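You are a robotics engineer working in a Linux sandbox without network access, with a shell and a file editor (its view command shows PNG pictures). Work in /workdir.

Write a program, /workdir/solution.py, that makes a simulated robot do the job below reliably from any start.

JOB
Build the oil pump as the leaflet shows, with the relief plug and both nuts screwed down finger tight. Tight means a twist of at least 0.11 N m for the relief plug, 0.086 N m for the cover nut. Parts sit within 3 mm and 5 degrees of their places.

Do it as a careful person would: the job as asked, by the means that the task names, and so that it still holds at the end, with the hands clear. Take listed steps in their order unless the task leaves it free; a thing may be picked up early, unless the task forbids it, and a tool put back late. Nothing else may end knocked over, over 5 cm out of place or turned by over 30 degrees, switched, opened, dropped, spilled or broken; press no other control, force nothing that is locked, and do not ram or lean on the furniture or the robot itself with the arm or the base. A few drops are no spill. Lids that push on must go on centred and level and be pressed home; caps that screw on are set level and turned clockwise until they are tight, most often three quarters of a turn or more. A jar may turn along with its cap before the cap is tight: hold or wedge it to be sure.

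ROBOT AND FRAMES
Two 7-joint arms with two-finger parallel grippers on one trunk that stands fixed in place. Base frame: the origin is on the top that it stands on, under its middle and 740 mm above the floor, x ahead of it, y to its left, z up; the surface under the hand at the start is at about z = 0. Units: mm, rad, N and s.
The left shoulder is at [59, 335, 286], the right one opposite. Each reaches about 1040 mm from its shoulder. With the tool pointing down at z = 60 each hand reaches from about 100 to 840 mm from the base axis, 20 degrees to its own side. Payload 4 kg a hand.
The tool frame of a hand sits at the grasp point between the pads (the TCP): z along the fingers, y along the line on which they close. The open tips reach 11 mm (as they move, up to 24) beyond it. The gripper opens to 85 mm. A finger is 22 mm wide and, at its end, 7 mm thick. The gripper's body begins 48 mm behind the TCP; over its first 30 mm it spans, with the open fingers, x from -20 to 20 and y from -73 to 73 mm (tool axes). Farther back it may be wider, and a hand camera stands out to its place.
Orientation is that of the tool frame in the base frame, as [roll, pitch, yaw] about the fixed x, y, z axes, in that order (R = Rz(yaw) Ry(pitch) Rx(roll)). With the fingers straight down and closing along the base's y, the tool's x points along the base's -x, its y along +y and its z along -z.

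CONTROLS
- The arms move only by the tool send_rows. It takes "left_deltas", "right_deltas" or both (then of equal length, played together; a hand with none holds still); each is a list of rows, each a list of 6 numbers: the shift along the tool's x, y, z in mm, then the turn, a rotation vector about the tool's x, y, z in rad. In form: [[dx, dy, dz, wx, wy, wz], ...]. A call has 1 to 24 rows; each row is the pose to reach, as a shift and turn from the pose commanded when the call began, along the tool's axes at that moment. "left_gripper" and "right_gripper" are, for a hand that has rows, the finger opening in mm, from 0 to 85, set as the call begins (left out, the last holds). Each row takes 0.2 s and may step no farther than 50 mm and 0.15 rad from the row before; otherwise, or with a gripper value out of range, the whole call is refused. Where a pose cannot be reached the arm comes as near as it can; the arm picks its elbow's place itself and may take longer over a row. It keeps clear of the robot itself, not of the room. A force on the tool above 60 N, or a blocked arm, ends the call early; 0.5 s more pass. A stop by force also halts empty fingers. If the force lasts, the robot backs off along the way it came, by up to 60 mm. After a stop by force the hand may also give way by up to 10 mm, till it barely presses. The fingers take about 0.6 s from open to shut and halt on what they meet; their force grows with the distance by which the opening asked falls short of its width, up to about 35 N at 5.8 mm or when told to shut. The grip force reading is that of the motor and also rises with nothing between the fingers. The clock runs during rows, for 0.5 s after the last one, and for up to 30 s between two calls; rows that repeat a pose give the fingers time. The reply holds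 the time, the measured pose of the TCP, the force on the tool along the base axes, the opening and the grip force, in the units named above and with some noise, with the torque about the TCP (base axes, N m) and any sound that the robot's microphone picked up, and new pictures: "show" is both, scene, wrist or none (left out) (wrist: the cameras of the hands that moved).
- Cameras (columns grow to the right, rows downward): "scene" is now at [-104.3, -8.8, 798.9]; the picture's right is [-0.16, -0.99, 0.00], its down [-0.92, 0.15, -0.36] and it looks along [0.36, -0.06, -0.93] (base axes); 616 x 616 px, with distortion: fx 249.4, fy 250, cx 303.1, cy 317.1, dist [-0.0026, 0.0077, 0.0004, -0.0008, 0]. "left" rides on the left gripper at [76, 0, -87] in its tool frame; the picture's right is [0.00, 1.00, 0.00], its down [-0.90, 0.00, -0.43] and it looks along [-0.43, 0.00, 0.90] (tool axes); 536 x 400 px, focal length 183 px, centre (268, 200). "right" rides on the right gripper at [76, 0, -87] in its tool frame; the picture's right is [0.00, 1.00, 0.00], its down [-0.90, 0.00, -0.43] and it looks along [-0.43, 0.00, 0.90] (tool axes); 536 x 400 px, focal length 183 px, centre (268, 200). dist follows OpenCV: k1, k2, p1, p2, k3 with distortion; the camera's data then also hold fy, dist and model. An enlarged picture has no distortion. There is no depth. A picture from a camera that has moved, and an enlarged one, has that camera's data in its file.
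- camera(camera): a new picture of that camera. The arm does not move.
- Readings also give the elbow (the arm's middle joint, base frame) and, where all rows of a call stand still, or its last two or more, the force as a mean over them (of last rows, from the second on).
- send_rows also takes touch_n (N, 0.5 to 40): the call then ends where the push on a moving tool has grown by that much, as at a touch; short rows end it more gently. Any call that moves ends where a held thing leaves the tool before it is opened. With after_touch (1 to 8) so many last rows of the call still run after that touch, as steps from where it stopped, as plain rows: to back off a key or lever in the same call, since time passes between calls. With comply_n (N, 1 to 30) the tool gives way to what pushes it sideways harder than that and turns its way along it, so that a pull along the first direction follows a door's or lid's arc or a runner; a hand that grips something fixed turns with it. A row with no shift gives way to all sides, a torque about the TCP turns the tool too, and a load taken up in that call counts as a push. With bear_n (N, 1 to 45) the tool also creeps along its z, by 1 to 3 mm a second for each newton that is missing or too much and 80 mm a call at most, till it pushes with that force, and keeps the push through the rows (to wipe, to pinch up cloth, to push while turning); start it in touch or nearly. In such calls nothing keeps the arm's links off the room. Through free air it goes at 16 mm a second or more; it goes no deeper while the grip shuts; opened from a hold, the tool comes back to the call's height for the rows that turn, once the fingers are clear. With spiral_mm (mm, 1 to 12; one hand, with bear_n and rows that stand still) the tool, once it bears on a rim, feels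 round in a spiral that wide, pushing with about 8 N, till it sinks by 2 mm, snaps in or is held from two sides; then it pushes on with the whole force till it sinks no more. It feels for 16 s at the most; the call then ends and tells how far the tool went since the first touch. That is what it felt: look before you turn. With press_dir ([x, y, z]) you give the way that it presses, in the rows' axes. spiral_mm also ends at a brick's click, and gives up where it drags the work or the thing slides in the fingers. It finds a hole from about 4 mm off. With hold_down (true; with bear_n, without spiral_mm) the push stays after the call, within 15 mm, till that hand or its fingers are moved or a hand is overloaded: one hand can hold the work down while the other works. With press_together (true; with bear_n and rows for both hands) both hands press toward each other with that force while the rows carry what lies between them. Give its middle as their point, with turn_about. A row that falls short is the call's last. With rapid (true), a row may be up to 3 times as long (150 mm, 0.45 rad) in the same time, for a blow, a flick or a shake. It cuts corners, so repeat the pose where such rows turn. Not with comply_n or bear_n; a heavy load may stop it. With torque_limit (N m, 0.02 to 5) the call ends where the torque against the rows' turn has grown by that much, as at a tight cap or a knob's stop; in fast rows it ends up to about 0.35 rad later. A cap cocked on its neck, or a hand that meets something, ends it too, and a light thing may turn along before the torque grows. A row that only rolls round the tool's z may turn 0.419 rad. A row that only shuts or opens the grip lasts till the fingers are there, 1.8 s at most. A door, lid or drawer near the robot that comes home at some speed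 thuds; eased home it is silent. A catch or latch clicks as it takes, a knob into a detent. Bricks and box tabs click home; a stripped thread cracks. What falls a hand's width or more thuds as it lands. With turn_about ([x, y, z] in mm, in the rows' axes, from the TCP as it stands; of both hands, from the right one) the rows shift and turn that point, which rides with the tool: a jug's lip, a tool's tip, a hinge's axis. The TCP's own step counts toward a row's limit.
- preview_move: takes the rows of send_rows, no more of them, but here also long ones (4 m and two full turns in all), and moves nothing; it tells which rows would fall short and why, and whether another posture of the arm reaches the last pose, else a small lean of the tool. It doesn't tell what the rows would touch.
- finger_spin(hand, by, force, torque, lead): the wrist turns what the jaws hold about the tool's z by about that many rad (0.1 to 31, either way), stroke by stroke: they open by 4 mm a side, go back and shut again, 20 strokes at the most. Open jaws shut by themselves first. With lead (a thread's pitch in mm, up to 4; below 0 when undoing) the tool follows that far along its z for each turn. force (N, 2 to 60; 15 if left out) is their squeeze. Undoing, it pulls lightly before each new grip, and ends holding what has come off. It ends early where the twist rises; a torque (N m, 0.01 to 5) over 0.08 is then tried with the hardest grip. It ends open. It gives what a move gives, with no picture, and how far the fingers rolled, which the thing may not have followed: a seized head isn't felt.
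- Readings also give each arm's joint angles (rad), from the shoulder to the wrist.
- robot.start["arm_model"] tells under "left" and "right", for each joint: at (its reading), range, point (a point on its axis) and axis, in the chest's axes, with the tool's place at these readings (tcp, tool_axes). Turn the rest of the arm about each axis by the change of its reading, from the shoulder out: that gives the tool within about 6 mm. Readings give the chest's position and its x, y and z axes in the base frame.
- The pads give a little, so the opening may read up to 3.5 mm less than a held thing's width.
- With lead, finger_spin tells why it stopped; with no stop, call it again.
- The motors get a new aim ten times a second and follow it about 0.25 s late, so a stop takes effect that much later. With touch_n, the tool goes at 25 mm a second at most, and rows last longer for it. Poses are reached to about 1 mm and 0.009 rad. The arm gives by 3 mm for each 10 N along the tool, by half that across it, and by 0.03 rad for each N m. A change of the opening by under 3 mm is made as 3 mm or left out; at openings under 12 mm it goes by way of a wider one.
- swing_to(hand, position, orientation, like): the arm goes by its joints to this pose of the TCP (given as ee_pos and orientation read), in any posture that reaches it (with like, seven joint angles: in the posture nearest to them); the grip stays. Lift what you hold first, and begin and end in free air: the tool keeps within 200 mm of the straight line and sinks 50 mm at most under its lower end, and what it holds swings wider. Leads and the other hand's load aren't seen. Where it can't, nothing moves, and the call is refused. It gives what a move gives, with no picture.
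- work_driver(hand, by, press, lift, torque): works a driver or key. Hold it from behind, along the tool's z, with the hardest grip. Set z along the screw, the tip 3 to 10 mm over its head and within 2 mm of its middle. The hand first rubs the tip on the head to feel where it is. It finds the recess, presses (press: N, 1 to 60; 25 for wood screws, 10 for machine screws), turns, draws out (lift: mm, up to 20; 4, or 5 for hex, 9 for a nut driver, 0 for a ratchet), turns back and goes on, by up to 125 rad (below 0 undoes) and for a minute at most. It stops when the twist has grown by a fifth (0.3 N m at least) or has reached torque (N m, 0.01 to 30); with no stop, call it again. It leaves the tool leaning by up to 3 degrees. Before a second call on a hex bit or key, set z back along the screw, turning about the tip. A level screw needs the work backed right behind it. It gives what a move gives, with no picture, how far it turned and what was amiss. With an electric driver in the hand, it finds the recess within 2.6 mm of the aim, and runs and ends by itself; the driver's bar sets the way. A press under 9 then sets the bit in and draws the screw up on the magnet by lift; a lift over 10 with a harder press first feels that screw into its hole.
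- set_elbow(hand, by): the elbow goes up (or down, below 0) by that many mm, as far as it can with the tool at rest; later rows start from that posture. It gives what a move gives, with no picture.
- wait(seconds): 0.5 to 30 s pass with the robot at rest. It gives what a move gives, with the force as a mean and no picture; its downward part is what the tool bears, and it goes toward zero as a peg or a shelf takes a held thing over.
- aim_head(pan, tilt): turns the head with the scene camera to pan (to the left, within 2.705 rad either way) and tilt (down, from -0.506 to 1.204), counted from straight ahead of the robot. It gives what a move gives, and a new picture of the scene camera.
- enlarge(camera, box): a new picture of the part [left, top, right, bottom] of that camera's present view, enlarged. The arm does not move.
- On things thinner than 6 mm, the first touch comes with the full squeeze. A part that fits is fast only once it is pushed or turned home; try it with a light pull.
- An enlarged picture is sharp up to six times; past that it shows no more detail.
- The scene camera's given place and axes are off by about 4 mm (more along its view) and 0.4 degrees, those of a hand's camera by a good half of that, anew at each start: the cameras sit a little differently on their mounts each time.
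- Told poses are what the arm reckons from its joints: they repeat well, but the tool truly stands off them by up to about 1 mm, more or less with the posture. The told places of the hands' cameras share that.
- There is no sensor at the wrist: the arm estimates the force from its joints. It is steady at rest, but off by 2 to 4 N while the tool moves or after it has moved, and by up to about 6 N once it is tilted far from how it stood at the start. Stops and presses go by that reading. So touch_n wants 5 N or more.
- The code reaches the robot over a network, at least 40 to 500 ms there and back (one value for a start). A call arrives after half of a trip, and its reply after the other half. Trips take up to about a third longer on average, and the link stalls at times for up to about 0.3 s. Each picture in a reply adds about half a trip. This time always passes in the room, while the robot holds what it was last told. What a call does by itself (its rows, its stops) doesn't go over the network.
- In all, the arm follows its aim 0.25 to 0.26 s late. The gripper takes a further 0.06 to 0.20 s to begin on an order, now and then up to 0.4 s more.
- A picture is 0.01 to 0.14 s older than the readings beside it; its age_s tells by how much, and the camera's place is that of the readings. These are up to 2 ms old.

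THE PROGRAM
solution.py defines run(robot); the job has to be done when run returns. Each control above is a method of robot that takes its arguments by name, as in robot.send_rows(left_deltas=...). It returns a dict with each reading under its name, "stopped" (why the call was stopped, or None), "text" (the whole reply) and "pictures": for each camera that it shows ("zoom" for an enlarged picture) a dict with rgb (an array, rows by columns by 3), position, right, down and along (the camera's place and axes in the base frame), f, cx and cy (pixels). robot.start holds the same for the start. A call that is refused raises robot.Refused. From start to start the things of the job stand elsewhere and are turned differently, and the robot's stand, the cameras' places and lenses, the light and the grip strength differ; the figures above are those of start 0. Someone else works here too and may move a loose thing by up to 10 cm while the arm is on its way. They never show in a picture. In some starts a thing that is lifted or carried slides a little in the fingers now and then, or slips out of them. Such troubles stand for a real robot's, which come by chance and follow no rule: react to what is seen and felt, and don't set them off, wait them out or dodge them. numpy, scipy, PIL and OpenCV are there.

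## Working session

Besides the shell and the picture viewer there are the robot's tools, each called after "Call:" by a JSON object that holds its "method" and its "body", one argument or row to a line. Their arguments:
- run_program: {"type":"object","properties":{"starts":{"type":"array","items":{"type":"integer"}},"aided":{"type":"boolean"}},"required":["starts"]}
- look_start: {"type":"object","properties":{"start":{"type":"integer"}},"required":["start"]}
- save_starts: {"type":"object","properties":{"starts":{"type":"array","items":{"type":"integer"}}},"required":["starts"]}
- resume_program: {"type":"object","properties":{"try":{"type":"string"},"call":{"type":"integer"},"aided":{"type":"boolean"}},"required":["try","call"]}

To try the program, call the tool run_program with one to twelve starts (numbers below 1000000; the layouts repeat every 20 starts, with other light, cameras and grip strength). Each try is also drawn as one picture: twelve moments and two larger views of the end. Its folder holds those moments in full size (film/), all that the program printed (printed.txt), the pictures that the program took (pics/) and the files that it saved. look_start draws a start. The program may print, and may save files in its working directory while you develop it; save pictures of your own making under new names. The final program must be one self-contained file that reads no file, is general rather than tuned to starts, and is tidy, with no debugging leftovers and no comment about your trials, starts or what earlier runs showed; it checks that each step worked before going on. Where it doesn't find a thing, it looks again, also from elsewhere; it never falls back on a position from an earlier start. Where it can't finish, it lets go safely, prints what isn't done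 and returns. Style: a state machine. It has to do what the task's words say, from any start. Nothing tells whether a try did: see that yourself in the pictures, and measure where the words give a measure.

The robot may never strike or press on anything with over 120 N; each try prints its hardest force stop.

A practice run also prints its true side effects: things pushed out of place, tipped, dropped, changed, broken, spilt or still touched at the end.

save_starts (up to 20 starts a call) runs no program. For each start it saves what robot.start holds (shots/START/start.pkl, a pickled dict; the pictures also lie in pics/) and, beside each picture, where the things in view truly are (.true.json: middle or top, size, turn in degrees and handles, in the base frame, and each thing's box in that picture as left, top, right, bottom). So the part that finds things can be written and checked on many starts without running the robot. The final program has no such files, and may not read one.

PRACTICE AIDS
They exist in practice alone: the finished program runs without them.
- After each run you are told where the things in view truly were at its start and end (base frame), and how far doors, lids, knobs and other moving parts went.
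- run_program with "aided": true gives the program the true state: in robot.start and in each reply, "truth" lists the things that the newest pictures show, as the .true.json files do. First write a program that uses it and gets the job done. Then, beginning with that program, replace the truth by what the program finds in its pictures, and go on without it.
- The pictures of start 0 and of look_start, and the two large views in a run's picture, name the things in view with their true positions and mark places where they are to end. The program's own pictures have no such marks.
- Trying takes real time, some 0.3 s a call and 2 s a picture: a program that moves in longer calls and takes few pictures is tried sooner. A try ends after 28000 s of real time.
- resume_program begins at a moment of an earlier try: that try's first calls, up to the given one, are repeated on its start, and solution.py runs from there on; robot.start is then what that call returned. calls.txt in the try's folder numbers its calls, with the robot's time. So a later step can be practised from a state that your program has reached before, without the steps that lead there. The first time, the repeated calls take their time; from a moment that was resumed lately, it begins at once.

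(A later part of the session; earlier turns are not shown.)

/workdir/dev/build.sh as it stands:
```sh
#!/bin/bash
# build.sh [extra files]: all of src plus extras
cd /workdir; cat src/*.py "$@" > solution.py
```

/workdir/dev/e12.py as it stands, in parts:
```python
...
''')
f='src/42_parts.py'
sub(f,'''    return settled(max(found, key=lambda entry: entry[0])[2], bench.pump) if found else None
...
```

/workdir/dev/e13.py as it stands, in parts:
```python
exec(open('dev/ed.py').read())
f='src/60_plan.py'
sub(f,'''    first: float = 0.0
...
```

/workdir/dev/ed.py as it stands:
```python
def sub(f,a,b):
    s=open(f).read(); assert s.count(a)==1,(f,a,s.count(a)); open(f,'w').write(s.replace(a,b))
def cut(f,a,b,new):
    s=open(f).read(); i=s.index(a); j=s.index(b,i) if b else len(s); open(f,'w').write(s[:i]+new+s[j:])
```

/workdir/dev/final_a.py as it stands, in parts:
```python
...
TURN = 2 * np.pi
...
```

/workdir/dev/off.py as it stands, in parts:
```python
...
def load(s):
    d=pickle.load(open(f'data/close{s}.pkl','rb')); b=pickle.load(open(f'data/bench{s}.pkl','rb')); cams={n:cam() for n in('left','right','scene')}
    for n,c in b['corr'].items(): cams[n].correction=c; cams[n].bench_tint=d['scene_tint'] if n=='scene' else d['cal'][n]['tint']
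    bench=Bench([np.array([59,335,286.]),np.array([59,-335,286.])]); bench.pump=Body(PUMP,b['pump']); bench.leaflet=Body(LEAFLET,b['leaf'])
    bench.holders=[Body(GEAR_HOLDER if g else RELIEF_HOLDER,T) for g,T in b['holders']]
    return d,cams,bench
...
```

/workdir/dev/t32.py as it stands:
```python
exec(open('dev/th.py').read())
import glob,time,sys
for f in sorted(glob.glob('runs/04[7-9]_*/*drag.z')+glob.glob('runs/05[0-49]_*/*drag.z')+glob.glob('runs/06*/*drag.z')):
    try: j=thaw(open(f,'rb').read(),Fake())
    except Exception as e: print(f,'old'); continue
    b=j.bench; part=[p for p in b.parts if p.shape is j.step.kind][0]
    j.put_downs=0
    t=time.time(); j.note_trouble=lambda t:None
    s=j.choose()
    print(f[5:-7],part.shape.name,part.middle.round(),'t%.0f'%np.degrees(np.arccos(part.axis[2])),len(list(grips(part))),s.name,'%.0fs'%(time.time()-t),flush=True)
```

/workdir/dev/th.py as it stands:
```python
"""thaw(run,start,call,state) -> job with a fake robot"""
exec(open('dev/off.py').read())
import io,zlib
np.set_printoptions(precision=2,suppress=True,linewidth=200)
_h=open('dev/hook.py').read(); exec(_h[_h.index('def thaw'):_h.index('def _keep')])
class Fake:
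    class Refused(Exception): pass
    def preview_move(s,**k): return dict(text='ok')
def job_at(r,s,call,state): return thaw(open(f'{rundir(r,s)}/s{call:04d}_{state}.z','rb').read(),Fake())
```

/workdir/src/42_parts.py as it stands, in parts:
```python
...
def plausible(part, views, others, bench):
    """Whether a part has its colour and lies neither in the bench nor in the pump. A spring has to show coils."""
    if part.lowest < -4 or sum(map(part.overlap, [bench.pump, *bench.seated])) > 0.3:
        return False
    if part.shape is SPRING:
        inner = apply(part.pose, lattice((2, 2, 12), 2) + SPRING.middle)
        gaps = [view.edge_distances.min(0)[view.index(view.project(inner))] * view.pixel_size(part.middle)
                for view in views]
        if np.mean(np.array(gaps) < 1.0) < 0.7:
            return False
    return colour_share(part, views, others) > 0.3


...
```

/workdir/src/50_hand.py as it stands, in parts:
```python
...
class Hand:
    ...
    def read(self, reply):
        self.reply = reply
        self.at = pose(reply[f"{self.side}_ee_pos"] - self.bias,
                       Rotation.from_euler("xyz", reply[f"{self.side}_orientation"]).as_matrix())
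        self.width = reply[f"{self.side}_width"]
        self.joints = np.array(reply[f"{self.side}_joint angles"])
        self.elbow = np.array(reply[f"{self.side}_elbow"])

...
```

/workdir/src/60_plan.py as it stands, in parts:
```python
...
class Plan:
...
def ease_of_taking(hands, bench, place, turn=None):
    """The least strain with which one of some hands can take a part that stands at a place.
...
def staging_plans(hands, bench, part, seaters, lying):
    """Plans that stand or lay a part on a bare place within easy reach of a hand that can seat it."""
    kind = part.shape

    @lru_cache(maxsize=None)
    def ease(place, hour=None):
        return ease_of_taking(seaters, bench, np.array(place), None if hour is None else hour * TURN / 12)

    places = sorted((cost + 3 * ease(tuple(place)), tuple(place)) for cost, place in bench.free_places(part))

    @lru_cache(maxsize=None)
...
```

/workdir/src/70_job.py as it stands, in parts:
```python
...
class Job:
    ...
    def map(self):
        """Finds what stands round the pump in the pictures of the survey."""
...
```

```bash
cd /workdir && cat > dev/e14.py <<'EOF'
exec(open('dev/ed.py').read())
f='src/60_plan.py'
sub(f,'''    def ease(place, hour=None):
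        return ease_of_taking(seaters, bench, np.array(place), None if hour is None else hour * TURN / 12)
''','''    def ease(place, hour=None):
        if hour is None:
            return ease_of_taking(seaters, bench, np.array(place))
        return ease_of_taking([hand for hand, _ in hands], bench, np.array(place), hour * TURN / 12)
''')
sub(f,'''    """Plans that stand or lay a part on a bare place within easy reach of a hand that can seat it."""
''','''    """Plans that stand a part within easy reach of a hand that can seat it, or lay it where it can be stood up."""
''')
EOF
python3 dev/e14.py && dev/build.sh && timeout 570 python3 dev/t32.py 2>/dev/null | grep -E "nut|plug|idler"; cat dev/t15.py
```

```text
047_start169/s0407 cover nut [101. 198.   8.] t101 112 GRASP 2s
047_start175/s0430 cover nut [360.   5.  18.] t0 1092 DRAG 4s
048_start189/s0483 cover nut [100. 200.   8.] t101 108 GRASP 2s
048_start189/s0503 cover nut [100. 186.   8.] t101 114 GRASP 2s
048_start195/s0432 cover nut [360.   5.  18.] tnan 1092 DRAG 1s
051_start209/s0390 cover nut [101. 200.   8.] t100 104 GRASP 2s
051_start209/s0411 cover nut [ 91. 191.   8.] t100 104 GRASP 2s
051_start209/s0430 cover nut [ 95. 184.   8.] t101 116 GRASP 2s
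051_start209/s0450 cover nut [103. 174.   8.] t101 106 GRASP 2s
051_start210/s0286 relief plug [ 354. -170.   11.] t90 562 DRAG 1s
052_start224/s0264 relief plug [378.   1.  23.] t90 562 DRAG 7s
052_start224/s0302 relief plug [379.   3.  23.] t89 560 DRAG 4s
052_start224/s0325 relief plug [380.   6.  23.] t90 556 DRAG 3s
052_start227/s0410 cover nut [ 244. -134.   18.] t96 124 GRASP 1s
052_start229/s0356 cover nut [101. 200.   8.] t101 104 GRASP 2s
052_start229/s0379 cover nut [ 92. 190.   8.] t95 128 GRASP 2s
052_start229/s0398 cover nut [ 95. 185.   8.] t100 104 GRASP 2s
052_start229/s0418 cover nut [100. 177.   8.] t101 106 GRASP 2s
052_start235/s0378 cover nut [360.   5.  18.] t0 1092 GRASP 5s
052_start235/s0429 cover nut [ 486. -130.    8.] t96 128 GRASP 2s
059_start265/s0217 idler gear [599. 100.  20.] t89 170 DRAG 0s
059_start269/s0370 cover nut [101. 199.   8.] t100 104 GRASP 2s
059_start269/s0391 cover nut [102. 199.   8.] t99 114 GRASP 2s
059_start269/s0411 cover nut [101. 200.   8.] t96 124 GRASP 2s
059_start269/s0431 cover nut [102. 198.   8.] t100 104 GRASP 2s
059_start269/s0451 cover nut [104. 197.   8.] t101 114 GRASP 2s
exec(open('dev/th.py').read())
import glob,sys
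rng=np.random.default_rng(int(sys.argv[1]))
dirs=sorted(glob.glob('runs/051_*')+glob.glob('runs/047_*'))
dirs=[d for d in dirs if glob.glob(d+'/*choose.z')][::-1][int(sys.argv[1])%2::2]
t00=time.time()
for d in dirs:
  f=sorted(glob.glob(d+'/*choose.z'))[2]
  out=[]; D=[]
  for kind,tilt in ((PLUNGER,np.pi/2),(PLUNGER,np.pi/2),(PLUNGER,np.pi/2),(SPRING,np.pi/2),(PLUG,np.pi),(PLUG,1.7),(NUT,np.pi),(NUT,1.7),(DRIVE,1.66)):
    j=thaw(open(f,'rb').read(),Fake()); b=j.bench
    j.note_trouble=lambda t:None
    j.steps=[s for s in STEPS if s.kind is kind][-1:]; j.failed=[]
    b.parts=[p for p in b.parts if p.shape is not kind]
    if kind is DRIVE: b.seated=[]
    while True:
        pl=b.pump.middle*[1,1,0]+np.r_[rng.uniform(-260,260,2),0]
        if pl[0]>130 and b.distances(np.array([pl+8*UP]),far=60)[0]>7.9 and min(x.distance(np.array([pl+5*UP]),80)[0] for x in b.things())>kind.radius+12: break
    part=resting(kind,rot(UP*rng.uniform(0,TURN))@rot([0,tilt,0]),pl); b.parts.append(part)
    seq=''
    for k in range(7):
        st=j.choose()
        if st is not State.GRASP: seq+='X'; break
        p=j.plan; j.hand=p.hand
        if p.seats: seq+='S'; break
        j.put_downs+=1; T=next(p.targets)[1]; D.append(spread(T[:3,3],p.part.middle)); b.parts.remove(p.part)
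        z=T[2,2]
        if abs(z)>0.75: R=rot(swing(T[:3,2],UP*np.sign(z)))@T[:3,:3]; seq+='u'
        else:
            R=T[:3,:3]; seq+='l'
            if kind.period: R=rot(swing(T[:3,2],unit(T[:3,2]*[1,1,0])+UP*np.tan(np.pi/2-(1.66 if kind is DRIVE else 1.7))))@R
        b.parts.append(settled(resting(kind,R,p.part.at(T).middle*[1,1,0]),b.pump))
    out.append(kind.name.split()[-1][:4]+':'+seq+('' if seq[-1]=='S' else str(pl[:2].round())))
  print(d[5:],' '.join(out),round(time.time()-t00),'carry',int(np.mean(D)),int(max(D)),flush=True)
```

```bash
cd /workdir && sed -i 's/(DRIVE,1.66)):/(DRIVE,1.66),(IDLER,np.pi\/2)):/' dev/t15.py && (python3 dev/t15.py 0 > /tmp/t15_0.txt 2>&1 &) ; (python3 dev/t15.py 1 > /tmp/t15_1.txt 2>&1 &) ; cd /workdir; n=$(grep -n "did not close" runs/059_start262/log.txt | cut -d: -f1); sed -n "$((n-9)),$((n+12))p" runs/059_start262/log.txt | grep -v travel | sed -e 's/  */ /g' | cut -c1-200; echo; n=$(grep -n "did not close" runs/059_start265/log.txt | cut -d: -f1); sed -n "$((n-14)),$((n+36))p" runs/059_start265/log.txt | grep -v travel | sed -e 's/  */ /g' | cut -c1-200
```

```text
 929.5 in seat 103 0.83 [-0.52 0.16 0.27] turn [ 0.22 0.08 -0.83] colour 1.00
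 929.5 CHOOSE cover nut right
 929.5 plan right seat nut [ 432.31 -384.01 6. ] t0 lean 0.00 w 13.10 27.10 tips 3.35
 929.5 GRASP cover nut right
 941.9 hover 105 0.80 [-0.32 0.32 -0.08] [-0.23 -0.1 1.13]
 945.9 send 8 touch_n at [ 432.48 -383.31 28.7 ] err [ 0.44 0.42 -0.93] [-0.15 0.01 -0.12] w 27.30 F [ 2.3 -0.4 0. ] 
 947.4 send 1 at [ 432.58 -383.31 28.7 ] err [ 0.47 0.51 -0.93] [-0.15 0.01 -0.12] w 0.00 F [ 2.3 -0.4 0. ] 
 948.7 TROUBLE grasp Trouble('the fingers did not close on the cover nut')
 948.7 RECOVER cover nut right
 955.1 swing right [-0.72 -0.09 0.21 1.54 0.02 1.68 1.84] -> [-0.89 -0.08 0.07 1.54 0.01 1.68 1.86] 1.60
 961.6 swing right [-0.89 -0.08 0.07 1.54 0.01 1.68 1.86] -> [-0.3 0.41 0.07 1.03 -0.03 1.7 0.04] 6.50
 967.6 spots 106 [('plung', 371, -331, 1.0)]
 982.0 spot 107 plunger [ 371.42 -331.64 12. ] 0.99 -> nut [ 370.07 -330.36 6. ] t0 0.80
 982.0 CHOOSE cover nut right
 982.0 plan right seat nut [ 397.17 -285.86 6. ] t0 lean 0.00 w 13.10 27.10 tips 3.35

 375.9 spot 52 gear [595.9 120.28 25. ] 0.90 -> None 
 402.5 spot 55 gear [443.08 34.04 25. ] 0.74 -> gear [442.18 34.21 12.5 ] t0 0.62
 402.5 CHOOSE idler gear left
 402.5 plan left seat gear [442.18 34.21 12.5 ] t0 lean 0.00 w 38.40 52.40 tips 15.00
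 402.5 GRASP idler gear left
 416.8 hover 58 0.67 [ 0.27 0.2 -0.08] [0.11 0.21 0.06]
 420.4 send 8 touch_n at [442.3 34.5 37.9] err [-0.27 0.05 -0.09] [-0.05 0.35 -0.04] w 52.50 F [-0.7 -0.1 -0.1] 
 421.8 send 1 at [442.4 34.5 37.9] err [-0.19 -0.02 -0.09] [-0.05 0.35 -0.04] w 0.00 F [-0.7 -0.1 0. ] 
 423.3 TROUBLE grasp Trouble('the fingers did not close on the idler gear')
 423.3 RECOVER idler gear left
 434.8 swing left [ 0.03 -0.15 0.84 1.56 0.11 1.68 1.72] -> [-0.86 -0.08 0.1 1.54 0.01 1.68 1.86] 3.40
 441.2 swing left [-0.86 -0.08 0.1 1.54 0.01 1.68 1.86] -> [ 0.59 0.4 0.01 1.06 -0. 1.69 0.01] 6.40
 445.6 spots 59 [('gear', 467, -34, 0.8), ('gear', 591, 119, 0.9)]
 472.4 spot 60 gear [591.89 119.17 25. ] 0.90 -> gear [599.48 99.61 20.13] t89 0.49
 472.4 CHOOSE idler gear left
 472.4 plan left seat gear [442.45 34.42 12.42] t0 lean 0.23 w 38.40 52.40 tips 15.00
 472.4 DRAG idler gear left
 472.4 SURVEY idler gear left
 490.9 swing left [-0.12 -0.14 0.73 1.57 0.09 1.68 1.74] -> [-0.9 -0.08 0.07 1.54 0. 1.68 1.87] 3.00
 490.9 MAP idler gear None
 490.9 spots 65 [('gear', 575, 642, 0.1), ('gear', 458, -35, 1.0), ('gear', 458, -35, 1.0)]
 507.0 swing right [-0.87 -0.08 0.09 1.54 0.01 1.68 1.86] -> [ 0.68 0.41 0.02 1.05 -0. 1.69 0.01] 16.10
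 521.2 spot 71 gear [458.63 -35.71 25. ] 0.99 -> gear [468.03 -37.11 12.5 ] t0 0.65
 521.2 CHOOSE idler gear right
 521.2 plan right seat gear [468.03 -37.11 12.5 ] t0 lean 0.00 w 38.40 52.40 tips 15.00
 521.2 GRASP idler gear right
 530.0 hover 74 0.69 [-0.16 -0.06 -0.09] [ 0.23 -0.17 0.16]
 533.6 send 8 touch_n at [468.04 -37.49 38.2 ] err [ 0.11 -0.3 -0.4 ] [-0.17 -0.01 0.02] w 52.00 F [1.3 0.7 1.3] 
 535.0 send 1 at [468.04 -37.49 38.2 ] err [ 0.11 -0.3 -0.4 ] [-0.17 -0.01 0.02] w 38.40 F [2. 0.8 1.4] 
 535.0 CARRY idler gear right
 540.0 send 18 foot [16.61 0.4 64.11] err [-0.31 -0.34 -0.11] [ 0.09 -0.11 0.09] w 38.40 F [-0.5 2.1 -0.4] 
 540.0 SEAT idler gear right
 540.0 in hand 75 0.69 0.67 shift [0.06 0.13 0.06] turn [-0.01 0.03 -0.18]
 540.0 pump 0.79 [-0.21 0.09 -0. ] [-0.12]
```

```bash
cd /workdir && cat > dev/e15.py <<'EOF'
exec(open('dev/ed.py').read())
f='src/42_parts.py'
sub(f,'''    """Whether a part has its colour and lies neither in the bench nor in the pump. A spring has to show coils."""
    if part.lowest < -4 or sum(map(part.overlap, [bench.pump, *bench.seated])) > 0.3:
''','''    """Whether a part has its colour and lies in nothing solid. A spring has to show coils."""
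    solids = filter(None, [bench.pump, bench.leaflet, *bench.seated])
    if part.lowest < -4 or sum(map(part.overlap, solids)) > 0.3:
''')
EOF
python3 dev/e15.py; sleep 560; cat /tmp/t15_0.txt /tmp/t15_1.txt
```

```text
051_start218 plun:luS plun:luS plun:luS spri:uS plug:luS plug:luS nut:luS nut:uS gear:lS gear:uS 52 carry 183 520
051_start214 plun:luS plun:luS plun:luS spri:X[135. 332.] plug:luS plug:luS nut:luS nut:uS gear:uS gear:uS 100 carry 170 608
051_start211 plun:luS plun:luS plun:luS spri:uS plug:luS plug:X[154. 310.] nut:luS nut:luS gear:X[159. 380.] gear:uS 139 carry 111 400
051_start209 plun:luS plun:luS plun:uS spri:uS plug:luS plug:luS nut:luS nut:uS gear:uS gear:uS 192 carry 224 680
051_start203 plun:luS plun:luS plun:luS spri:uS plug:luS plug:uS nut:luS nut:uS gear:X[ 158. -369.] gear:uS 231 carry 194 577
047_start179 plun:luS plun:luS plun:luS spri:uS plug:luS plug:luS nut:luS nut:uS gear:S gear:uS 278 carry 223 608
047_start176 plun:luS plun:luS plun:uS spri:X[147. 288.] plug:luS plug:luS nut:luS nut:uS gear:lS gear:uS 328 carry 182 490
047_start169 plun:luS plun:luS plun:luS spri:uS plug:luS plug:uS nut:luS nut:uS gear:uS gear:uS 389 carry 171 377
047_start167 plun:luS plun:luS plun:luS spri:uS plug:luS plug:uS nut:luS nut:uS gear:uS gear:uS 447 carry 231 622
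047_start165 plun:luS plun:luS plun:uS spri:uS plug:luS plug:uS nut:luS nut:uS gear:uS gear:uS 496 carry 154 579
047_start161 plun:luS plun:luS plun:luS spri:luS plug:luS plug:luS nut:luS nut:luS gear:lS gear:uS 555 carry 145 414
051_start216 plun:X[134. 363.] plun:luS plun:luS spri:uS plug:luS plug:luS nut:luS nut:uS gear:X[136. 296.] gear:uS 39 carry 164 537
051_start213 plun:luS plun:uS plun:luS spri:uS plug:luS plug:luS nut:luS nut:uS gear:S gear:luS 86 carry 172 444
051_start210 plun:luS plun:luS plun:luS spri:uS plug:luS plug:luS nut:luS nut:uS gear:lS gear:uS 142 carry 156 427
Traceback (most recent call last):
  File "src/60_plan.py", line 326, in source
    for cost, plan in itertools.islice(planner(*arguments), 300):
                                       ~~~~~~~^^^^^^^^^^^^
  File "src/60_plan.py", line 237, in seating_plans
    homes = [(0.0, home, at_height(home, step.let_go)) for home in seat_poses(step, bench)]
                                                                   ~~~~~~~~~~^^^^^^^^^^^^^
  File "src/60_plan.py", line 42, in seat_poses
    drive = next(part for part in bench.seated if part.shape is DRIVE)
StopIteration

The above exception was the direct cause of the following exception:

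Traceback (most recent call last):
  File "/workdir/dev/t15.py", line 22, in <module>
    st=j.choose()
  File "src/70_job.py", line 211, in choose
    options += itertools.islice((entry for entry in entries if untried(entry[1])), 1)
  File "src/70_job.py", line 211, in <genexpr>
    options += itertools.islice((entry for entry in entries if untried(entry[1])), 1)
                                                    ^^^^^^^
  File "src/60_plan.py", line 334, in <genexpr>
    return (entry for entry in heapq.merge(*sources, key=lambda entry: entry[0]) if entry[1])
                               ~~~~~~~~~~~^^^^^^^^^^^^^^^^^^^^^^^^^^^^^^^^^^^^^^
RuntimeError: generator raised StopIteration
```

```bash
cd /workdir && pgrep -fa t15.py; grep -n "solids" src/42_parts.py; dev/build.sh && awk 'length>120' solution.py | head; cp solution.py dev/final_candidate_3.py; dev/build.sh dev/hook.py; python3 -c "import ast;ast.parse(open('solution.py').read())"
```

```text
69:    solids = filter(None, [bench.pump, bench.leaflet, *bench.seated])
70:    if part.lowest < -4 or sum(map(part.overlap, solids)) > 0.3:
```

Call:
{"method": "run_program", "body": {
  "starts": [272,273,274,275,276,277,278,279,283,284,286,289]
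}}

```text
start 272: the program ran to its end; ended at 1073 s after 335 calls; force stops 0; side effects: none; picture: runs/060_start272/film.png
truly, at the start (base frame, mm): drive gear middle [184.0, 423.0, 43.0], turned 47.0 degrees; idler gear middle [474.0, 201.0, 13.0], turned 158.0 degrees; relief plunger middle [391.0, -201.0, 10.0], turned -115.0 degrees; relief spring middle [428.0, 30.0, 16.0], turned 164.0 degrees; pump cover middle [486.0, 366.0, 14.0], turned 158.0 degrees; relief plug middle [318.0, -188.0, 11.0], turned -68.0 degrees; cover nut middle [203.0, -149.0, 6.0], turned 102.0 degrees; cover nut middle [182.0, -45.0, 6.0], turned -123.0 degrees; leaflet middle [561.0, -88.0, 133.0], turned -88.0 degrees; pump gear holder middle [297.0, 371.0, 13.0], turned -56.0 degrees; relief valve holder middle [298.0, -87.0, 11.0], turned -93.0 degrees; oil filter middle [680.0, 530.0, 55.0], turned -90.0 degrees; engine oil bottle middle [670.0, 650.0, 112.0], turned -82.0 degrees
truly, at the end (base frame, mm): drive gear middle [300.0, 147.0, 61.0], turned 21.0 degrees; idler gear middle [300.0, 113.0, 45.0], turned 175.0 degrees; relief spring middle [366.0, 130.0, 54.0], turned -163.0 degrees; pump cover middle [300.0, 129.0, 71.0], turned -89.0 degrees; relief plug middle [366.0, 130.0, 82.0], turned -42.0 degrees; cover nut middle [324.0, 78.0, 71.0], turned 126.0 degrees; cover nut middle [276.0, 182.0, 71.0], turned -86.0 degrees
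The pump is built.
clock 1073 views 78 real 1199

start 273: the program ran to its end; ended at 1569 s after 539 calls; force stops 0; side effects: none; picture: runs/060_start273/film.png
truly, at the start (base frame, mm): drive gear middle [152.0, -219.0, 43.0], turned -173.0 degrees; idler gear middle [194.0, -56.0, 13.0], turned 77.0 degrees; relief plunger middle [226.0, -254.0, 10.0], turned -6.0 degrees; relief spring middle [446.0, -417.0, 26.0], turned 129.0 degrees; pump cover middle [180.0, 133.0, 14.0], turned -163.0 degrees; relief plug middle [614.0, -417.0, 11.0], turned -70.0 degrees; cover nut middle [336.0, -259.0, 18.0], turned -147.0 degrees; cover nut middle [582.0, -391.0, 6.0], turned 34.0 degrees; relief valve holder middle [416.0, -413.0, 11.0], turned -11.0 degrees; leaflet middle [653.0, -117.0, 133.0], turned -37.0 degrees
truly, at the end (base frame, mm): drive gear middle [321.0, -179.0, 61.0], turned -149.0 degrees; idler gear middle [345.0, -203.0, 45.0], turned 41.0 degrees; relief plunger middle [379.0, -144.0, 28.0], turned 15.0 degrees; relief spring middle [379.0, -144.0, 54.0], turned 143.0 degrees; pump cover middle [333.0, -191.0, 71.0], turned -44.0 degrees; relief plug middle [379.0, -144.0, 82.0], turned 77.0 degrees; cover nut middle [279.0, -171.0, 71.0], turned -115.0 degrees; cover nut middle [386.0, -211.0, 71.0], turned 51.0 degrees; engine oil bottle middle [226.0, 438.0, 112.0], turned -37.0 degrees; copper grease can middle [64.0, 601.0, 108.0], turned -60.0 degrees; brake fluid bottle middle [0.0, 679.0, 88.0], turned -45.0 degrees; oil filter middle [318.0, 361.0, 55.0], turned -45.0 degrees
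Trouble: the fingers did not close on the idler gear
Trouble: the right hand was stopped on its way: stopped in row 6 (right hand): the held thing left the tool; the commanded pose is now the measured one
The pump is built.
clock 1569 views 148 real 1658

start 274: the program ran to its end; ended at 1110 s after 349 calls; force stops 0; side effects: none; picture: runs/060_start274/film.png
truly, at the start (base frame, mm): drive gear middle [349.0, 157.0, 43.0], turned -169.0 degrees; idler gear middle [313.0, 421.0, 23.0], turned -153.0 degrees; relief plunger middle [80.0, 101.0, 10.0], turned 99.0 degrees; relief spring middle [188.0, -32.0, 16.0], turned 103.0 degrees; pump cover middle [438.0, 399.0, 14.0], turned -7.0 degrees; relief plug middle [145.0, 35.0, 11.0], turned 19.0 degrees; cover nut middle [190.0, 229.0, 6.0], turned 91.0 degrees; cover nut middle [340.0, -30.0, 16.0], turned -64.0 degrees; leaflet middle [556.0, -102.0, 133.0], turned -93.0 degrees; relief valve holder middle [316.0, -97.0, 11.0], turned -110.0 degrees; engine oil bottle middle [620.0, 650.0, 112.0], turned -82.0 degrees; pump gear holder middle [282.0, 346.0, 13.0], turned -95.0 degrees; oil filter middle [630.0, 530.0, 55.0], turned -90.0 degrees
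truly, at the end (base frame, mm): drive gear middle [250.0, 147.0, 61.0], turned -163.0 degrees; idler gear middle [250.0, 113.0, 45.0], turned 110.0 degrees; pump cover middle [250.0, 130.0, 71.0], turned -90.0 degrees; relief plug middle [316.0, 130.0, 82.0], turned 0.0 degrees; cover nut middle [226.0, 182.0, 71.0], turned 95.0 degrees; cover nut middle [274.0, 78.0, 71.0], turned -23.0 degrees
The pump is built.
clock 1110 views 77 real 1239

start 275: the program ran to its end; ended at 1583 s after 524 calls; force stops 0; side effects: none; picture: runs/060_start275/film.png
truly, at the start (base frame, mm): drive gear middle [348.0, 113.0, 55.0], turned 140.0 degrees; idler gear middle [193.0, 271.0, 13.0], turned -149.0 degrees; relief plunger middle [214.0, 15.0, 10.0], turned -145.0 degrees; relief spring middle [273.0, -27.0, 28.0], turned -60.0 degrees; pump cover middle [544.0, 296.0, 14.0], turned 162.0 degrees; relief plug middle [508.0, -169.0, 11.0], turned -99.0 degrees; cover nut middle [437.0, -227.0, 18.0], turned 86.0 degrees; cover nut middle [360.0, 5.0, 18.0], turned 161.0 degrees; leaflet middle [627.0, -119.0, 133.0], turned -90.0 degrees; relief valve holder middle [408.0, -216.0, 11.0], turned -70.0 degrees; pump gear holder middle [295.0, 245.0, 13.0], turned -90.0 degrees; oil filter middle [680.0, 430.0, 55.0], turned -90.0 degrees; engine oil bottle middle [670.0, 550.0, 112.0], turned -82.0 degrees
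truly, at the end (base frame, mm): drive gear middle [300.0, 47.0, 61.0], turned 144.0 degrees; pump cover middle [300.0, 30.0, 71.0], turned -90.0 degrees; relief plug middle [366.0, 30.0, 82.0], turned -29.0 degrees; cover nut middle [324.0, -22.0, 71.0], turned -146.0 degrees; cover nut middle [276.0, 82.0, 71.0], turned 169.0 degrees
Trouble: there is no way to take the cover nut as it lies
Trouble: there is no way to take the cover nut as it lies
The pump is built.
clock 1583 views 122 real 1649

start 276: the program ran to its end; ended at 1029 s after 330 calls; force stops 0; side effects: none; picture: runs/060_start276/film.png
truly, at the start (base frame, mm): drive gear middle [227.0, 210.0, 43.0], turned -17.0 degrees; idler gear middle [447.0, 163.0, 13.0], turned 107.0 degrees; relief plunger middle [351.0, -4.0, 10.0], turned 133.0 degrees; relief spring middle [382.0, -228.0, 16.0], turned -163.0 degrees; pump cover middle [517.0, 304.0, 14.0], turned -153.0 degrees; relief plug middle [226.0, -160.0, 11.0], turned -77.0 degrees; cover nut middle [140.0, -93.0, 16.0], turned -94.0 degrees; cover nut middle [222.0, 156.0, 6.0], turned 8.0 degrees; oil filter middle [680.0, 530.0, 55.0], turned -90.0 degrees; pump gear holder middle [295.0, 345.0, 13.0], turned -90.0 degrees; leaflet middle [595.0, -70.0, 133.0], turned -92.0 degrees; engine oil bottle middle [670.0, 650.0, 112.0], turned -82.0 degrees; relief valve holder middle [184.0, -67.0, 11.0], turned -67.0 degrees
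truly, at the end (base frame, mm): drive gear middle [300.0, 147.0, 61.0], turned -22.0 degrees; idler gear middle [300.0, 113.0, 45.0], turned 112.0 degrees; relief plunger middle [366.0, 130.0, 28.0], turned 139.0 degrees; pump cover middle [300.0, 130.0, 71.0], turned -90.0 degrees; relief plug middle [366.0, 130.0, 82.0], turned 30.0 degrees; cover nut middle [324.0, 78.0, 71.0], turned -56.0 degrees; cover nut middle [276.0, 182.0, 71.0], turned -14.0 degrees
The pump is built.
clock 1029 views 75 real 1172

start 277: the program ran to its end; ended at 1173 s after 357 calls; force stops 0; side effects: none; picture: runs/060_start277/film.png
truly, at the start (base frame, mm): drive gear middle [169.0, 140.0, 43.0], turned -29.0 degrees; idler gear middle [288.0, 480.0, 13.0], turned 42.0 degrees; relief plunger middle [448.0, 70.0, 10.0], turned 119.0 degrees; relief spring middle [439.0, -94.0, 16.0], turned -53.0 degrees; pump cover middle [489.0, 374.0, 14.0], turned 42.0 degrees; relief plug middle [460.0, 147.0, 11.0], turned 45.0 degrees; cover nut middle [226.0, -199.0, 6.0], turned 54.0 degrees; cover nut middle [359.0, 199.0, 18.0], turned 157.0 degrees; leaflet middle [604.0, -15.0, 133.0], turned -92.0 degrees; relief valve holder middle [295.0, -85.0, 11.0], turned -90.0 degrees; pump gear holder middle [295.0, 345.0, 13.0], turned -90.0 degrees; oil filter middle [680.0, 530.0, 55.0], turned -90.0 degrees; engine oil bottle middle [670.0, 650.0, 112.0], turned -82.0 degrees; brake cleaner can middle [680.0, -400.0, 108.0], turned -70.0 degrees
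truly, at the end (base frame, mm): drive gear middle [300.0, 147.0, 61.0], turned -7.0 degrees; idler gear middle [300.0, 113.0, 45.0], turned -47.0 degrees; relief plunger middle [366.0, 130.0, 28.0], turned 121.0 degrees; relief spring middle [366.0, 130.0, 54.0], turned -25.0 degrees; pump cover middle [300.0, 129.0, 71.0], turned -90.0 degrees; relief plug middle [366.0, 130.0, 82.0], turned 31.0 degrees; cover nut middle [276.0, 182.0, 71.0], turned 156.0 degrees
The pump is built.
clock 1173 views 80 real 1267

start 278: the program ran to its end; ended at 1206 s after 395 calls; force stops 0; side effects: none; picture: runs/060_start278/film.png
truly, at the start (base frame, mm): drive gear middle [348.0, 402.0, 19.0], turned -92.0 degrees; idler gear middle [253.0, 477.0, 23.0], turned -123.0 degrees; relief plunger middle [355.0, 305.0, 10.0], turned 72.0 degrees; relief spring middle [199.0, -113.0, 6.0], turned -10.0 degrees; pump cover middle [421.0, 462.0, 14.0], turned -102.0 degrees; relief plug middle [327.0, 237.0, 23.0], turned -1.0 degrees; cover nut middle [378.0, 206.0, 6.0], turned 29.0 degrees; cover nut middle [253.0, -156.0, 6.0], turned -34.0 degrees; leaflet middle [552.0, 143.0, 133.0], turned -84.0 degrees; relief valve holder middle [164.0, -3.0, 11.0], turned -100.0 degrees; pump gear holder middle [217.0, 423.0, 13.0], turned -83.0 degrees; engine oil bottle middle [620.0, 700.0, 112.0], turned -82.0 degrees; oil filter middle [630.0, 580.0, 55.0], turned -90.0 degrees
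truly, at the end (base frame, mm): drive gear middle [250.0, 197.0, 61.0], turned -116.0 degrees; idler gear middle [250.0, 163.0, 45.0], turned 171.0 degrees; relief plunger middle [316.0, 180.0, 28.0], turned 51.0 degrees; pump cover middle [250.0, 179.0, 71.0], turned -91.0 degrees; relief plug middle [316.0, 180.0, 82.0], turned 16.0 degrees; cover nut middle [226.0, 232.0, 71.0], turned 49.0 degrees; pump gear holder middle [217.0, 423.0, 13.0], turned -83.0 degrees
The pump is built.
clock 1206 views 87 real 1302

start 279: the program ran to its end; ended at 1231 s after 387 calls; force stops 0; side effects: none; picture: runs/060_start279/film.png
truly, at the start (base frame, mm): drive gear middle [299.0, 281.0, 43.0], turned -134.0 degrees; idler gear middle [115.0, 188.0, 23.0], turned -39.0 degrees; relief plunger middle [403.0, -323.0, 10.0], turned -171.0 degrees; relief spring middle [463.0, 9.0, 16.0], turned -10.0 degrees; pump cover middle [460.0, 183.0, 14.0], turned 103.0 degrees; relief plug middle [342.0, -20.0, 23.0], turned -177.0 degrees; cover nut middle [426.0, -209.0, 6.0], turned 23.0 degrees; cover nut middle [191.0, -98.0, 6.0], turned 25.0 degrees; leaflet middle [609.0, -224.0, 133.0], turned -93.0 degrees; relief valve holder middle [295.0, -285.0, 11.0], turned -90.0 degrees; oil filter middle [680.0, 330.0, 55.0], turned -90.0 degrees; pump gear holder middle [159.0, 132.0, 13.0], turned -78.0 degrees; engine oil bottle middle [670.0, 450.0, 112.0], turned -82.0 degrees
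truly, at the end (base frame, mm): drive gear middle [300.0, -53.0, 61.0], turned -160.0 degrees; relief plunger middle [366.0, -70.0, 28.0], turned -136.0 degrees; relief spring middle [366.0, -70.0, 54.0], turned 20.0 degrees; pump cover middle [300.0, -70.0, 71.0], turned -90.0 degrees; relief plug middle [366.0, -70.0, 82.0], turned 106.0 degrees; cover nut middle [324.0, -122.0, 71.0], turned 65.0 degrees; cover nut middle [276.0, -18.0, 71.0], turned 34.0 degrees
Trouble: the cover nut is not where it was
The pump is built.
clock 1231 views 85 real 1324

start 283: the program ran to its end; ended at 1628 s after 550 calls; force stops 0; side effects: none; picture: runs/060_start283/film.png
truly, at the start (base frame, mm): drive gear middle [221.0, -193.0, 43.0], turned 60.0 degrees; idler gear middle [147.0, -58.0, 13.0], turned -161.0 degrees; relief plunger middle [426.0, -181.0, 10.0], turned 152.0 degrees; relief spring middle [353.0, -146.0, 28.0], turned -82.0 degrees; pump cover middle [422.0, 90.0, 14.0], turned 39.0 degrees; relief plug middle [375.0, -203.0, 23.0], turned -40.0 degrees; cover nut middle [361.0, -68.0, 6.0], turned -52.0 degrees; cover nut middle [196.0, -443.0, 6.0], turned -34.0 degrees; leaflet middle [594.0, -357.0, 133.0], turned -82.0 degrees; relief valve holder middle [295.0, -385.0, 11.0], turned -90.0 degrees; oil filter middle [680.0, 230.0, 55.0], turned -90.0 degrees; pump gear holder middle [185.0, 28.0, 13.0], turned -55.0 degrees
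truly, at the end (base frame, mm): drive gear middle [300.0, -153.0, 61.0], turned 52.0 degrees; relief plunger middle [366.0, -170.0, 28.0], turned 140.0 degrees; relief spring middle [367.0, -169.0, 54.0], turned -97.0 degrees; pump cover middle [301.0, -170.0, 71.0], turned -90.0 degrees; relief plug middle [366.0, -170.0, 82.0], turned -30.0 degrees; cover nut middle [324.0, -222.0, 71.0], turned -71.0 degrees; cover nut middle [276.0, -118.0, 71.0], turned 49.0 degrees
Trouble: there is no way to take the relief spring as it lies
Trouble: there is no way to take the relief spring as it lies
Trouble: the cover nut is not where it was
The pump is built.
clock 1628 views 149 real 1673

start 284: the program ran to its end; ended at 1408 s after 443 calls; force stops 0; side effects: none; picture: runs/060_start284/film.png
truly, at the start (base frame, mm): drive gear middle [448.0, -99.0, 43.0], turned 0.0 degrees; idler gear middle [275.0, 331.0, 19.0], turned 156.0 degrees; relief plunger middle [184.0, 101.0, 10.0], turned 138.0 degrees; relief spring middle [345.0, -283.0, 16.0], turned -109.0 degrees; pump cover middle [523.0, 270.0, 14.0], turned -96.0 degrees; relief plug middle [396.0, -89.0, 11.0], turned -35.0 degrees; cover nut middle [289.0, -216.0, 16.0], turned -145.0 degrees; cover nut middle [321.0, 100.0, 18.0], turned -167.0 degrees; leaflet middle [599.0, -117.0, 133.0], turned -90.0 degrees; pump gear holder middle [304.0, 252.0, 13.0], turned -120.0 degrees; relief valve holder middle [241.0, -192.0, 11.0], turned -90.0 degrees
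truly, at the end (base frame, mm): drive gear middle [300.0, 47.0, 61.0], turned 29.0 degrees; idler gear middle [300.0, 13.0, 45.0], turned 132.0 degrees; relief plunger middle [366.0, 30.0, 28.0], turned 99.0 degrees; relief spring middle [365.0, 30.0, 54.0], turned -76.0 degrees; pump cover middle [301.0, 30.0, 71.0], turned -90.0 degrees; relief plug middle [366.0, 30.0, 82.0], turned 0.0 degrees; cover nut middle [324.0, -22.0, 71.0], turned -130.0 degrees; cover nut middle [276.0, 82.0, 71.0], turned 170.0 degrees
Trouble: the left hand was stopped on its way: stopped in row 4 (left hand): the held thing left the tool; the commanded pose is now the measured one
Trouble: the left hand was stopped on its way: stopped in row 5 (left hand): the held thing left the tool; the commanded pose is now the measured one
The pump is built.
clock 1408 views 111 real 1464

start 286: the program ran to its end; ended at 1525 s after 547 calls; force stops 0; side effects: none; picture: runs/060_start286/film.png
truly, at the start (base frame, mm): drive gear middle [330.0, 391.0, 43.0], turned -72.0 degrees; idler gear middle [395.0, 358.0, 13.0], turned 90.0 degrees; relief plunger middle [124.0, 72.0, 10.0], turned -37.0 degrees; relief spring middle [107.0, 186.0, 16.0], turned -52.0 degrees; pump cover middle [387.0, 231.0, 14.0], turned -61.0 degrees; relief plug middle [273.0, -147.0, 11.0], turned 70.0 degrees; cover nut middle [157.0, -210.0, 6.0], turned -74.0 degrees; leaflet middle [430.0, -88.0, 133.0], turned -83.0 degrees; engine oil bottle middle [570.0, 650.0, 112.0], turned -82.0 degrees; oil filter middle [580.0, 530.0, 55.0], turned -90.0 degrees; relief valve holder middle [167.0, -68.0, 11.0], turned -83.0 degrees; copper grease can middle [570.0, 880.0,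 108.0], turned -105.0 degrees
truly, at the end (base frame, mm): drive gear middle [200.0, 147.0, 61.0], turned -133.0 degrees; idler gear middle [200.0, 113.0, 45.0], turned 42.0 degrees; pump cover middle [200.0, 130.0, 71.0], turned -90.0 degrees; relief plug middle [266.0, 130.0, 82.0], turned 121.0 degrees; cover nut middle [224.0, 78.0, 71.0], turned -56.0 degrees; cover nut middle [176.0, 182.0, 71.0], turned -116.0 degrees
Trouble: the right hand was stopped on its way: stopped in row 6 (right hand): the held thing left the tool; the commanded pose is now the measured one
Trouble: the left hand was stopped on its way: stopped in row 5 (left hand): the held thing left the tool; the commanded pose is now the measured one
Trouble: the left hand was stopped on its way: stopped in row 8 (left hand): the held thing left the tool; the commanded pose is now the measured one
The pump is built.
clock 1525 views 119 real 1578

start 289: the program ran to its end; ended at 1879 s after 620 calls; force stops 0; side effects: none; picture: runs/060_start289/film.png
truly, at the start (base frame, mm): drive gear middle [334.0, 230.0, 43.0], turned 134.0 degrees; idler gear middle [380.0, 400.0, 13.0], turned -82.0 degrees; relief spring middle [315.0, 120.0, 16.0], turned 11.0 degrees; pump cover middle [351.0, 531.0, 14.0], turned 111.0 degrees; relief plug middle [266.0, 176.0, 23.0], turned 68.0 degrees; cover nut middle [100.0, 199.0, 8.0], turned 114.0 degrees; cover nut middle [284.0, -79.0, 6.0], turned -172.0 degrees; engine oil bottle middle [570.0, 750.0, 112.0], turned -82.0 degrees; oil filter middle [580.0, 630.0, 55.0], turned -90.0 degrees; leaflet middle [496.0, 120.0, 133.0], turned -93.0 degrees; relief valve holder middle [195.0, 15.0, 11.0], turned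 -90.0 degrees; pump gear holder middle [195.0, 445.0, 13.0], turned -90.0 degrees; copper grease can middle [570.0, 980.0, 108.0], turned -105.0 degrees
truly, at the end (base frame, mm): drive gear middle [200.0, 247.0, 61.0], turned 125.0 degrees; idler gear middle [200.0, 213.0, 45.0], turned -178.0 degrees; pump cover middle [200.0, 231.0, 71.0], turned -90.0 degrees; relief plug middle [266.0, 230.0, 82.0], turned -104.0 degrees; cover nut middle [176.0, 282.0, 71.0], turned -25.0 degrees; cover nut middle [224.0, 178.0, 71.0], turned -159.0 degrees; pump gear holder middle [195.0, 445.0, 13.0], turned -90.0 degrees
Trouble: the idler gear is not where it was
Trouble: the left hand was stopped on its way: stopped in row 15 (left hand): the held thing left the tool; the commanded pose is now the measured one
Trouble: the relief plug is not in its seat
Trouble: the left hand was stopped on its way: stopped in row 16 (left hand): the held thing left the tool; the commanded pose is now the measured one
Trouble: the left hand was stopped on its way: stopped in row 9 (left hand): the held thing left the tool; the commanded pose is now the measured one
Trouble: the right hand was stopped on its way: stopped in row 18 (right hand): the held thing left the tool; the commanded pose is now the measured one
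The pump is built.
clock 1879 views 132 real 1936
```

```bash
cd /workdir && for s in 277 278; do grep -E "in seat|twist" runs/060_start$s/log.txt | sed -e 's/  */ /g' | cut -c1-190 | tail -7; ls runs/060_start$s/pics | tail -6 | tr '\n' ' '; echo; done; python3 - <<'EOF'
import glob,cv2,numpy as np
rows=[]
for s in (277,278):
    fs=sorted(glob.glob(f'/workdir/runs/060_start{s}/pics/*.png'))[-3:]
    rows.append(np.hstack([cv2.resize(cv2.imread(f),(536,400)) for f in fs]))
cv2.imwrite('/workdir/dev/v.png',np.vstack(rows))
EOF
```

```text
 611.2 spin (6.283185307179586, 1.5, 0.19) foot [ 0.25 66.8 71.11] tilt 0.12 w 32.80 2.63 4 the twist at the wrist rose to the torque asked for [ 0.19 0.5 -0.52 2.05 0.38 0.69 0.61] [256. 29
 622.9 in seat 61 0.86 [-0.17 -0.02 -1.06] turn [ 0.11 0.22 60.82] colour 0.98
 668.1 in seat 65 0.82 [ 0.18 -0.12 -0.11] turn [-0.16 0.36 0.52] colour 1.00
 886.0 spin (6.283185307179586, 1.25, 0.15) foot [52.31 24.78 65.91] tilt 0.57 w 19.90 2.50 4 the twist at the wrist rose to the torque asked for [ 0.29 0.56 -0.64 2.07 0.54 0.68 0.94] [271.
 896.9 in seat 69 0.88 [ 0.26 -0.04 0.02] turn [ 0.18 0.03 50.94] colour 1.00
1154.6 spin (6.283185307179586, 1.25, 0.15) foot [-51.39 -23.16 65.09] tilt 0.72 w 19.90 2.81 4 the twist at the wrist rose to the torque asked for [ 0. 0.43 -0.78 2.37 0.62 0.55 0.7 ] [231.
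1165.9 in seat 78 0.83 [ 0.18 0.12 -0.04] turn [ 0.04 0.29 -9.89] colour 1.00
376_zoom.json 376_zoom.png 401_zoom.json 401_zoom.png 404_zoom.json 404_zoom.png 
 669.6 spin (6.283185307179586, 1.5, 0.19) foot [-0.22 65.1 71.61] tilt 1.64 w 33.30 2.62 3 the twist at the wrist rose to the torque asked for [ 1.07 0.78 -0.04 1.34 0.02 1. -0.85] [208. -7
 680.3 in seat 73 0.86 [-0.07 0.75 0.86] turn [-0.04 0.12 1.14] colour 1.00
 736.1 in seat 77 0.84 [0.18 0.26 0.22] turn [-0.01 -0.2 -0.86] colour 1.00
 949.1 spin (6.283185307179586, 1.25, 0.15) foot [52.07 23.58 64.84] tilt 1.13 w 21.30 2.71 4 the twist at the wrist rose to the torque asked for [ 0.29 0.43 -0.61 2.29 0.52 0.54 0.7 ] [226.
 959.4 in seat 81 0.88 [0.24 0.02 0.14] turn [ 0.23 0.35 -9.32] colour 1.00
1179.8 spin (6.283185307179586, 1.25, 0.15) foot [-51.41 -23.86 65.02] tilt 0.51 w 21.30 3.00 3 the twist at the wrist rose to the torque asked for [ 1.39 0.86 0.22 1.25 -0.2 1.06 -1.89] [12
1194.6 in seat 85 0.65 [-0.84 -0.36 -0.72] turn [ 0.2 0.09 44.57] colour 1.00
414_zoom.json 414_zoom.png 438_zoom.json 438_zoom.png 442_zoom.json 442_zoom.png 
```

View /workdir/dev/v.png

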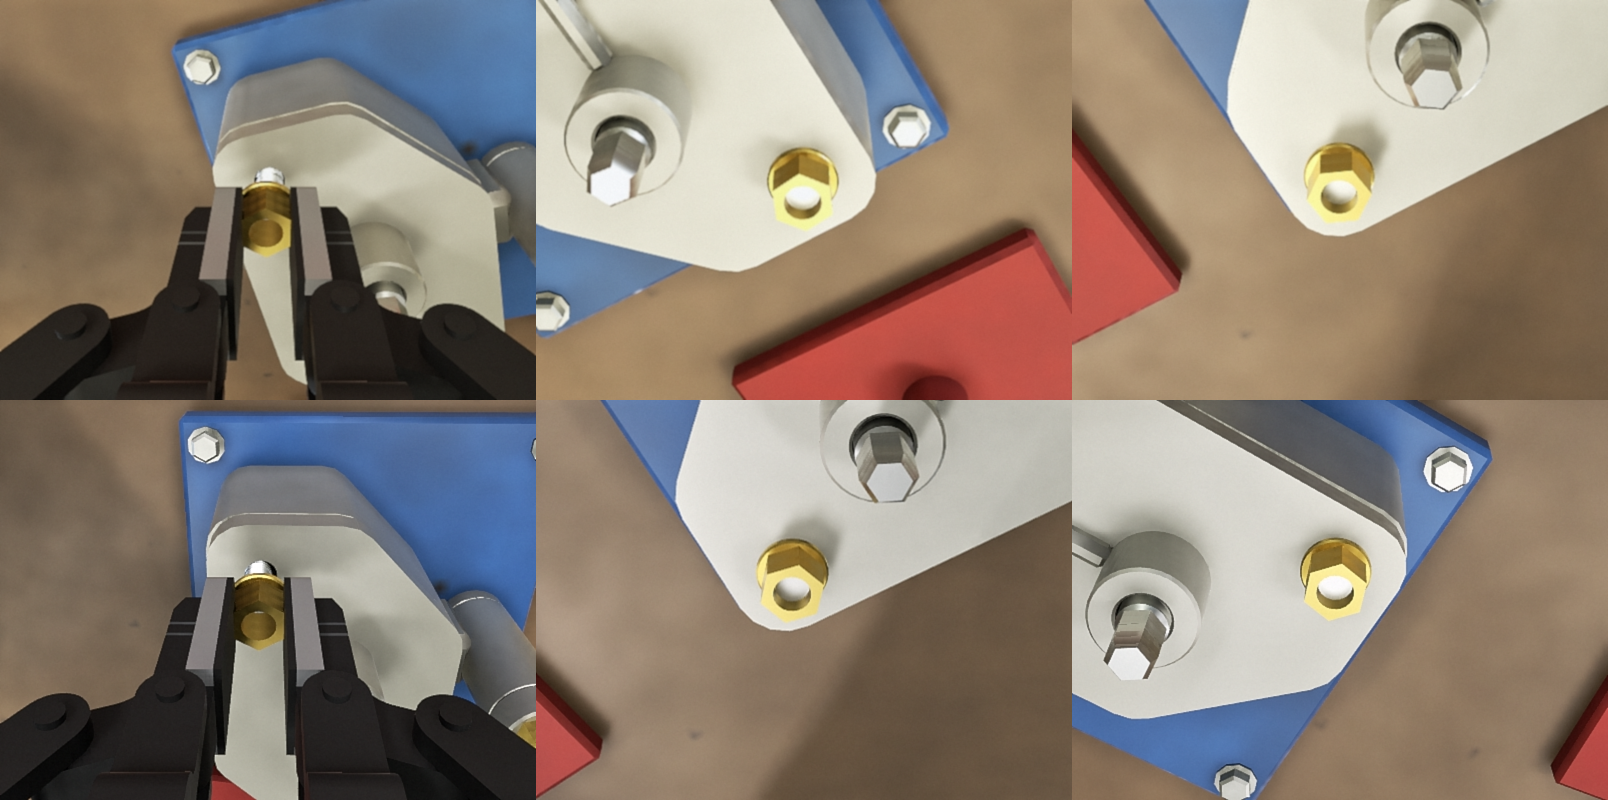

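```bash
cd /workdir && python3 - <<'EOF'
import glob,cv2,numpy as np,pickle
rows=[]
for s,n in ((277,69),(278,81)):
    d=pickle.load(open(f'/workdir/runs/060_start{s}/v{n:03d}_seat.pkl','rb'))
    a=cv2.imdecode(d['views'][0]['png'],1)[...,::-1]
    f=cv2.imread(sorted(glob.glob(f'/workdir/runs/060_start{s}/film/*.png'))[-1]); print(f.shape)
    h,w=f.shape[:2]
    crop=f[int(h*.42):int(h*.66),int(w*.25):int(w*.57)]
    rows.append(np.hstack([cv2.resize(a,(536,400)),cv2.resize(crop,(536,400),interpolation=cv2.INTER_CUBIC)]))
cv2.imwrite('/workdir/dev/v.png',np.vstack(rows))
EOF
```

```text
(400, 640, 3)
(400, 640, 3)
```

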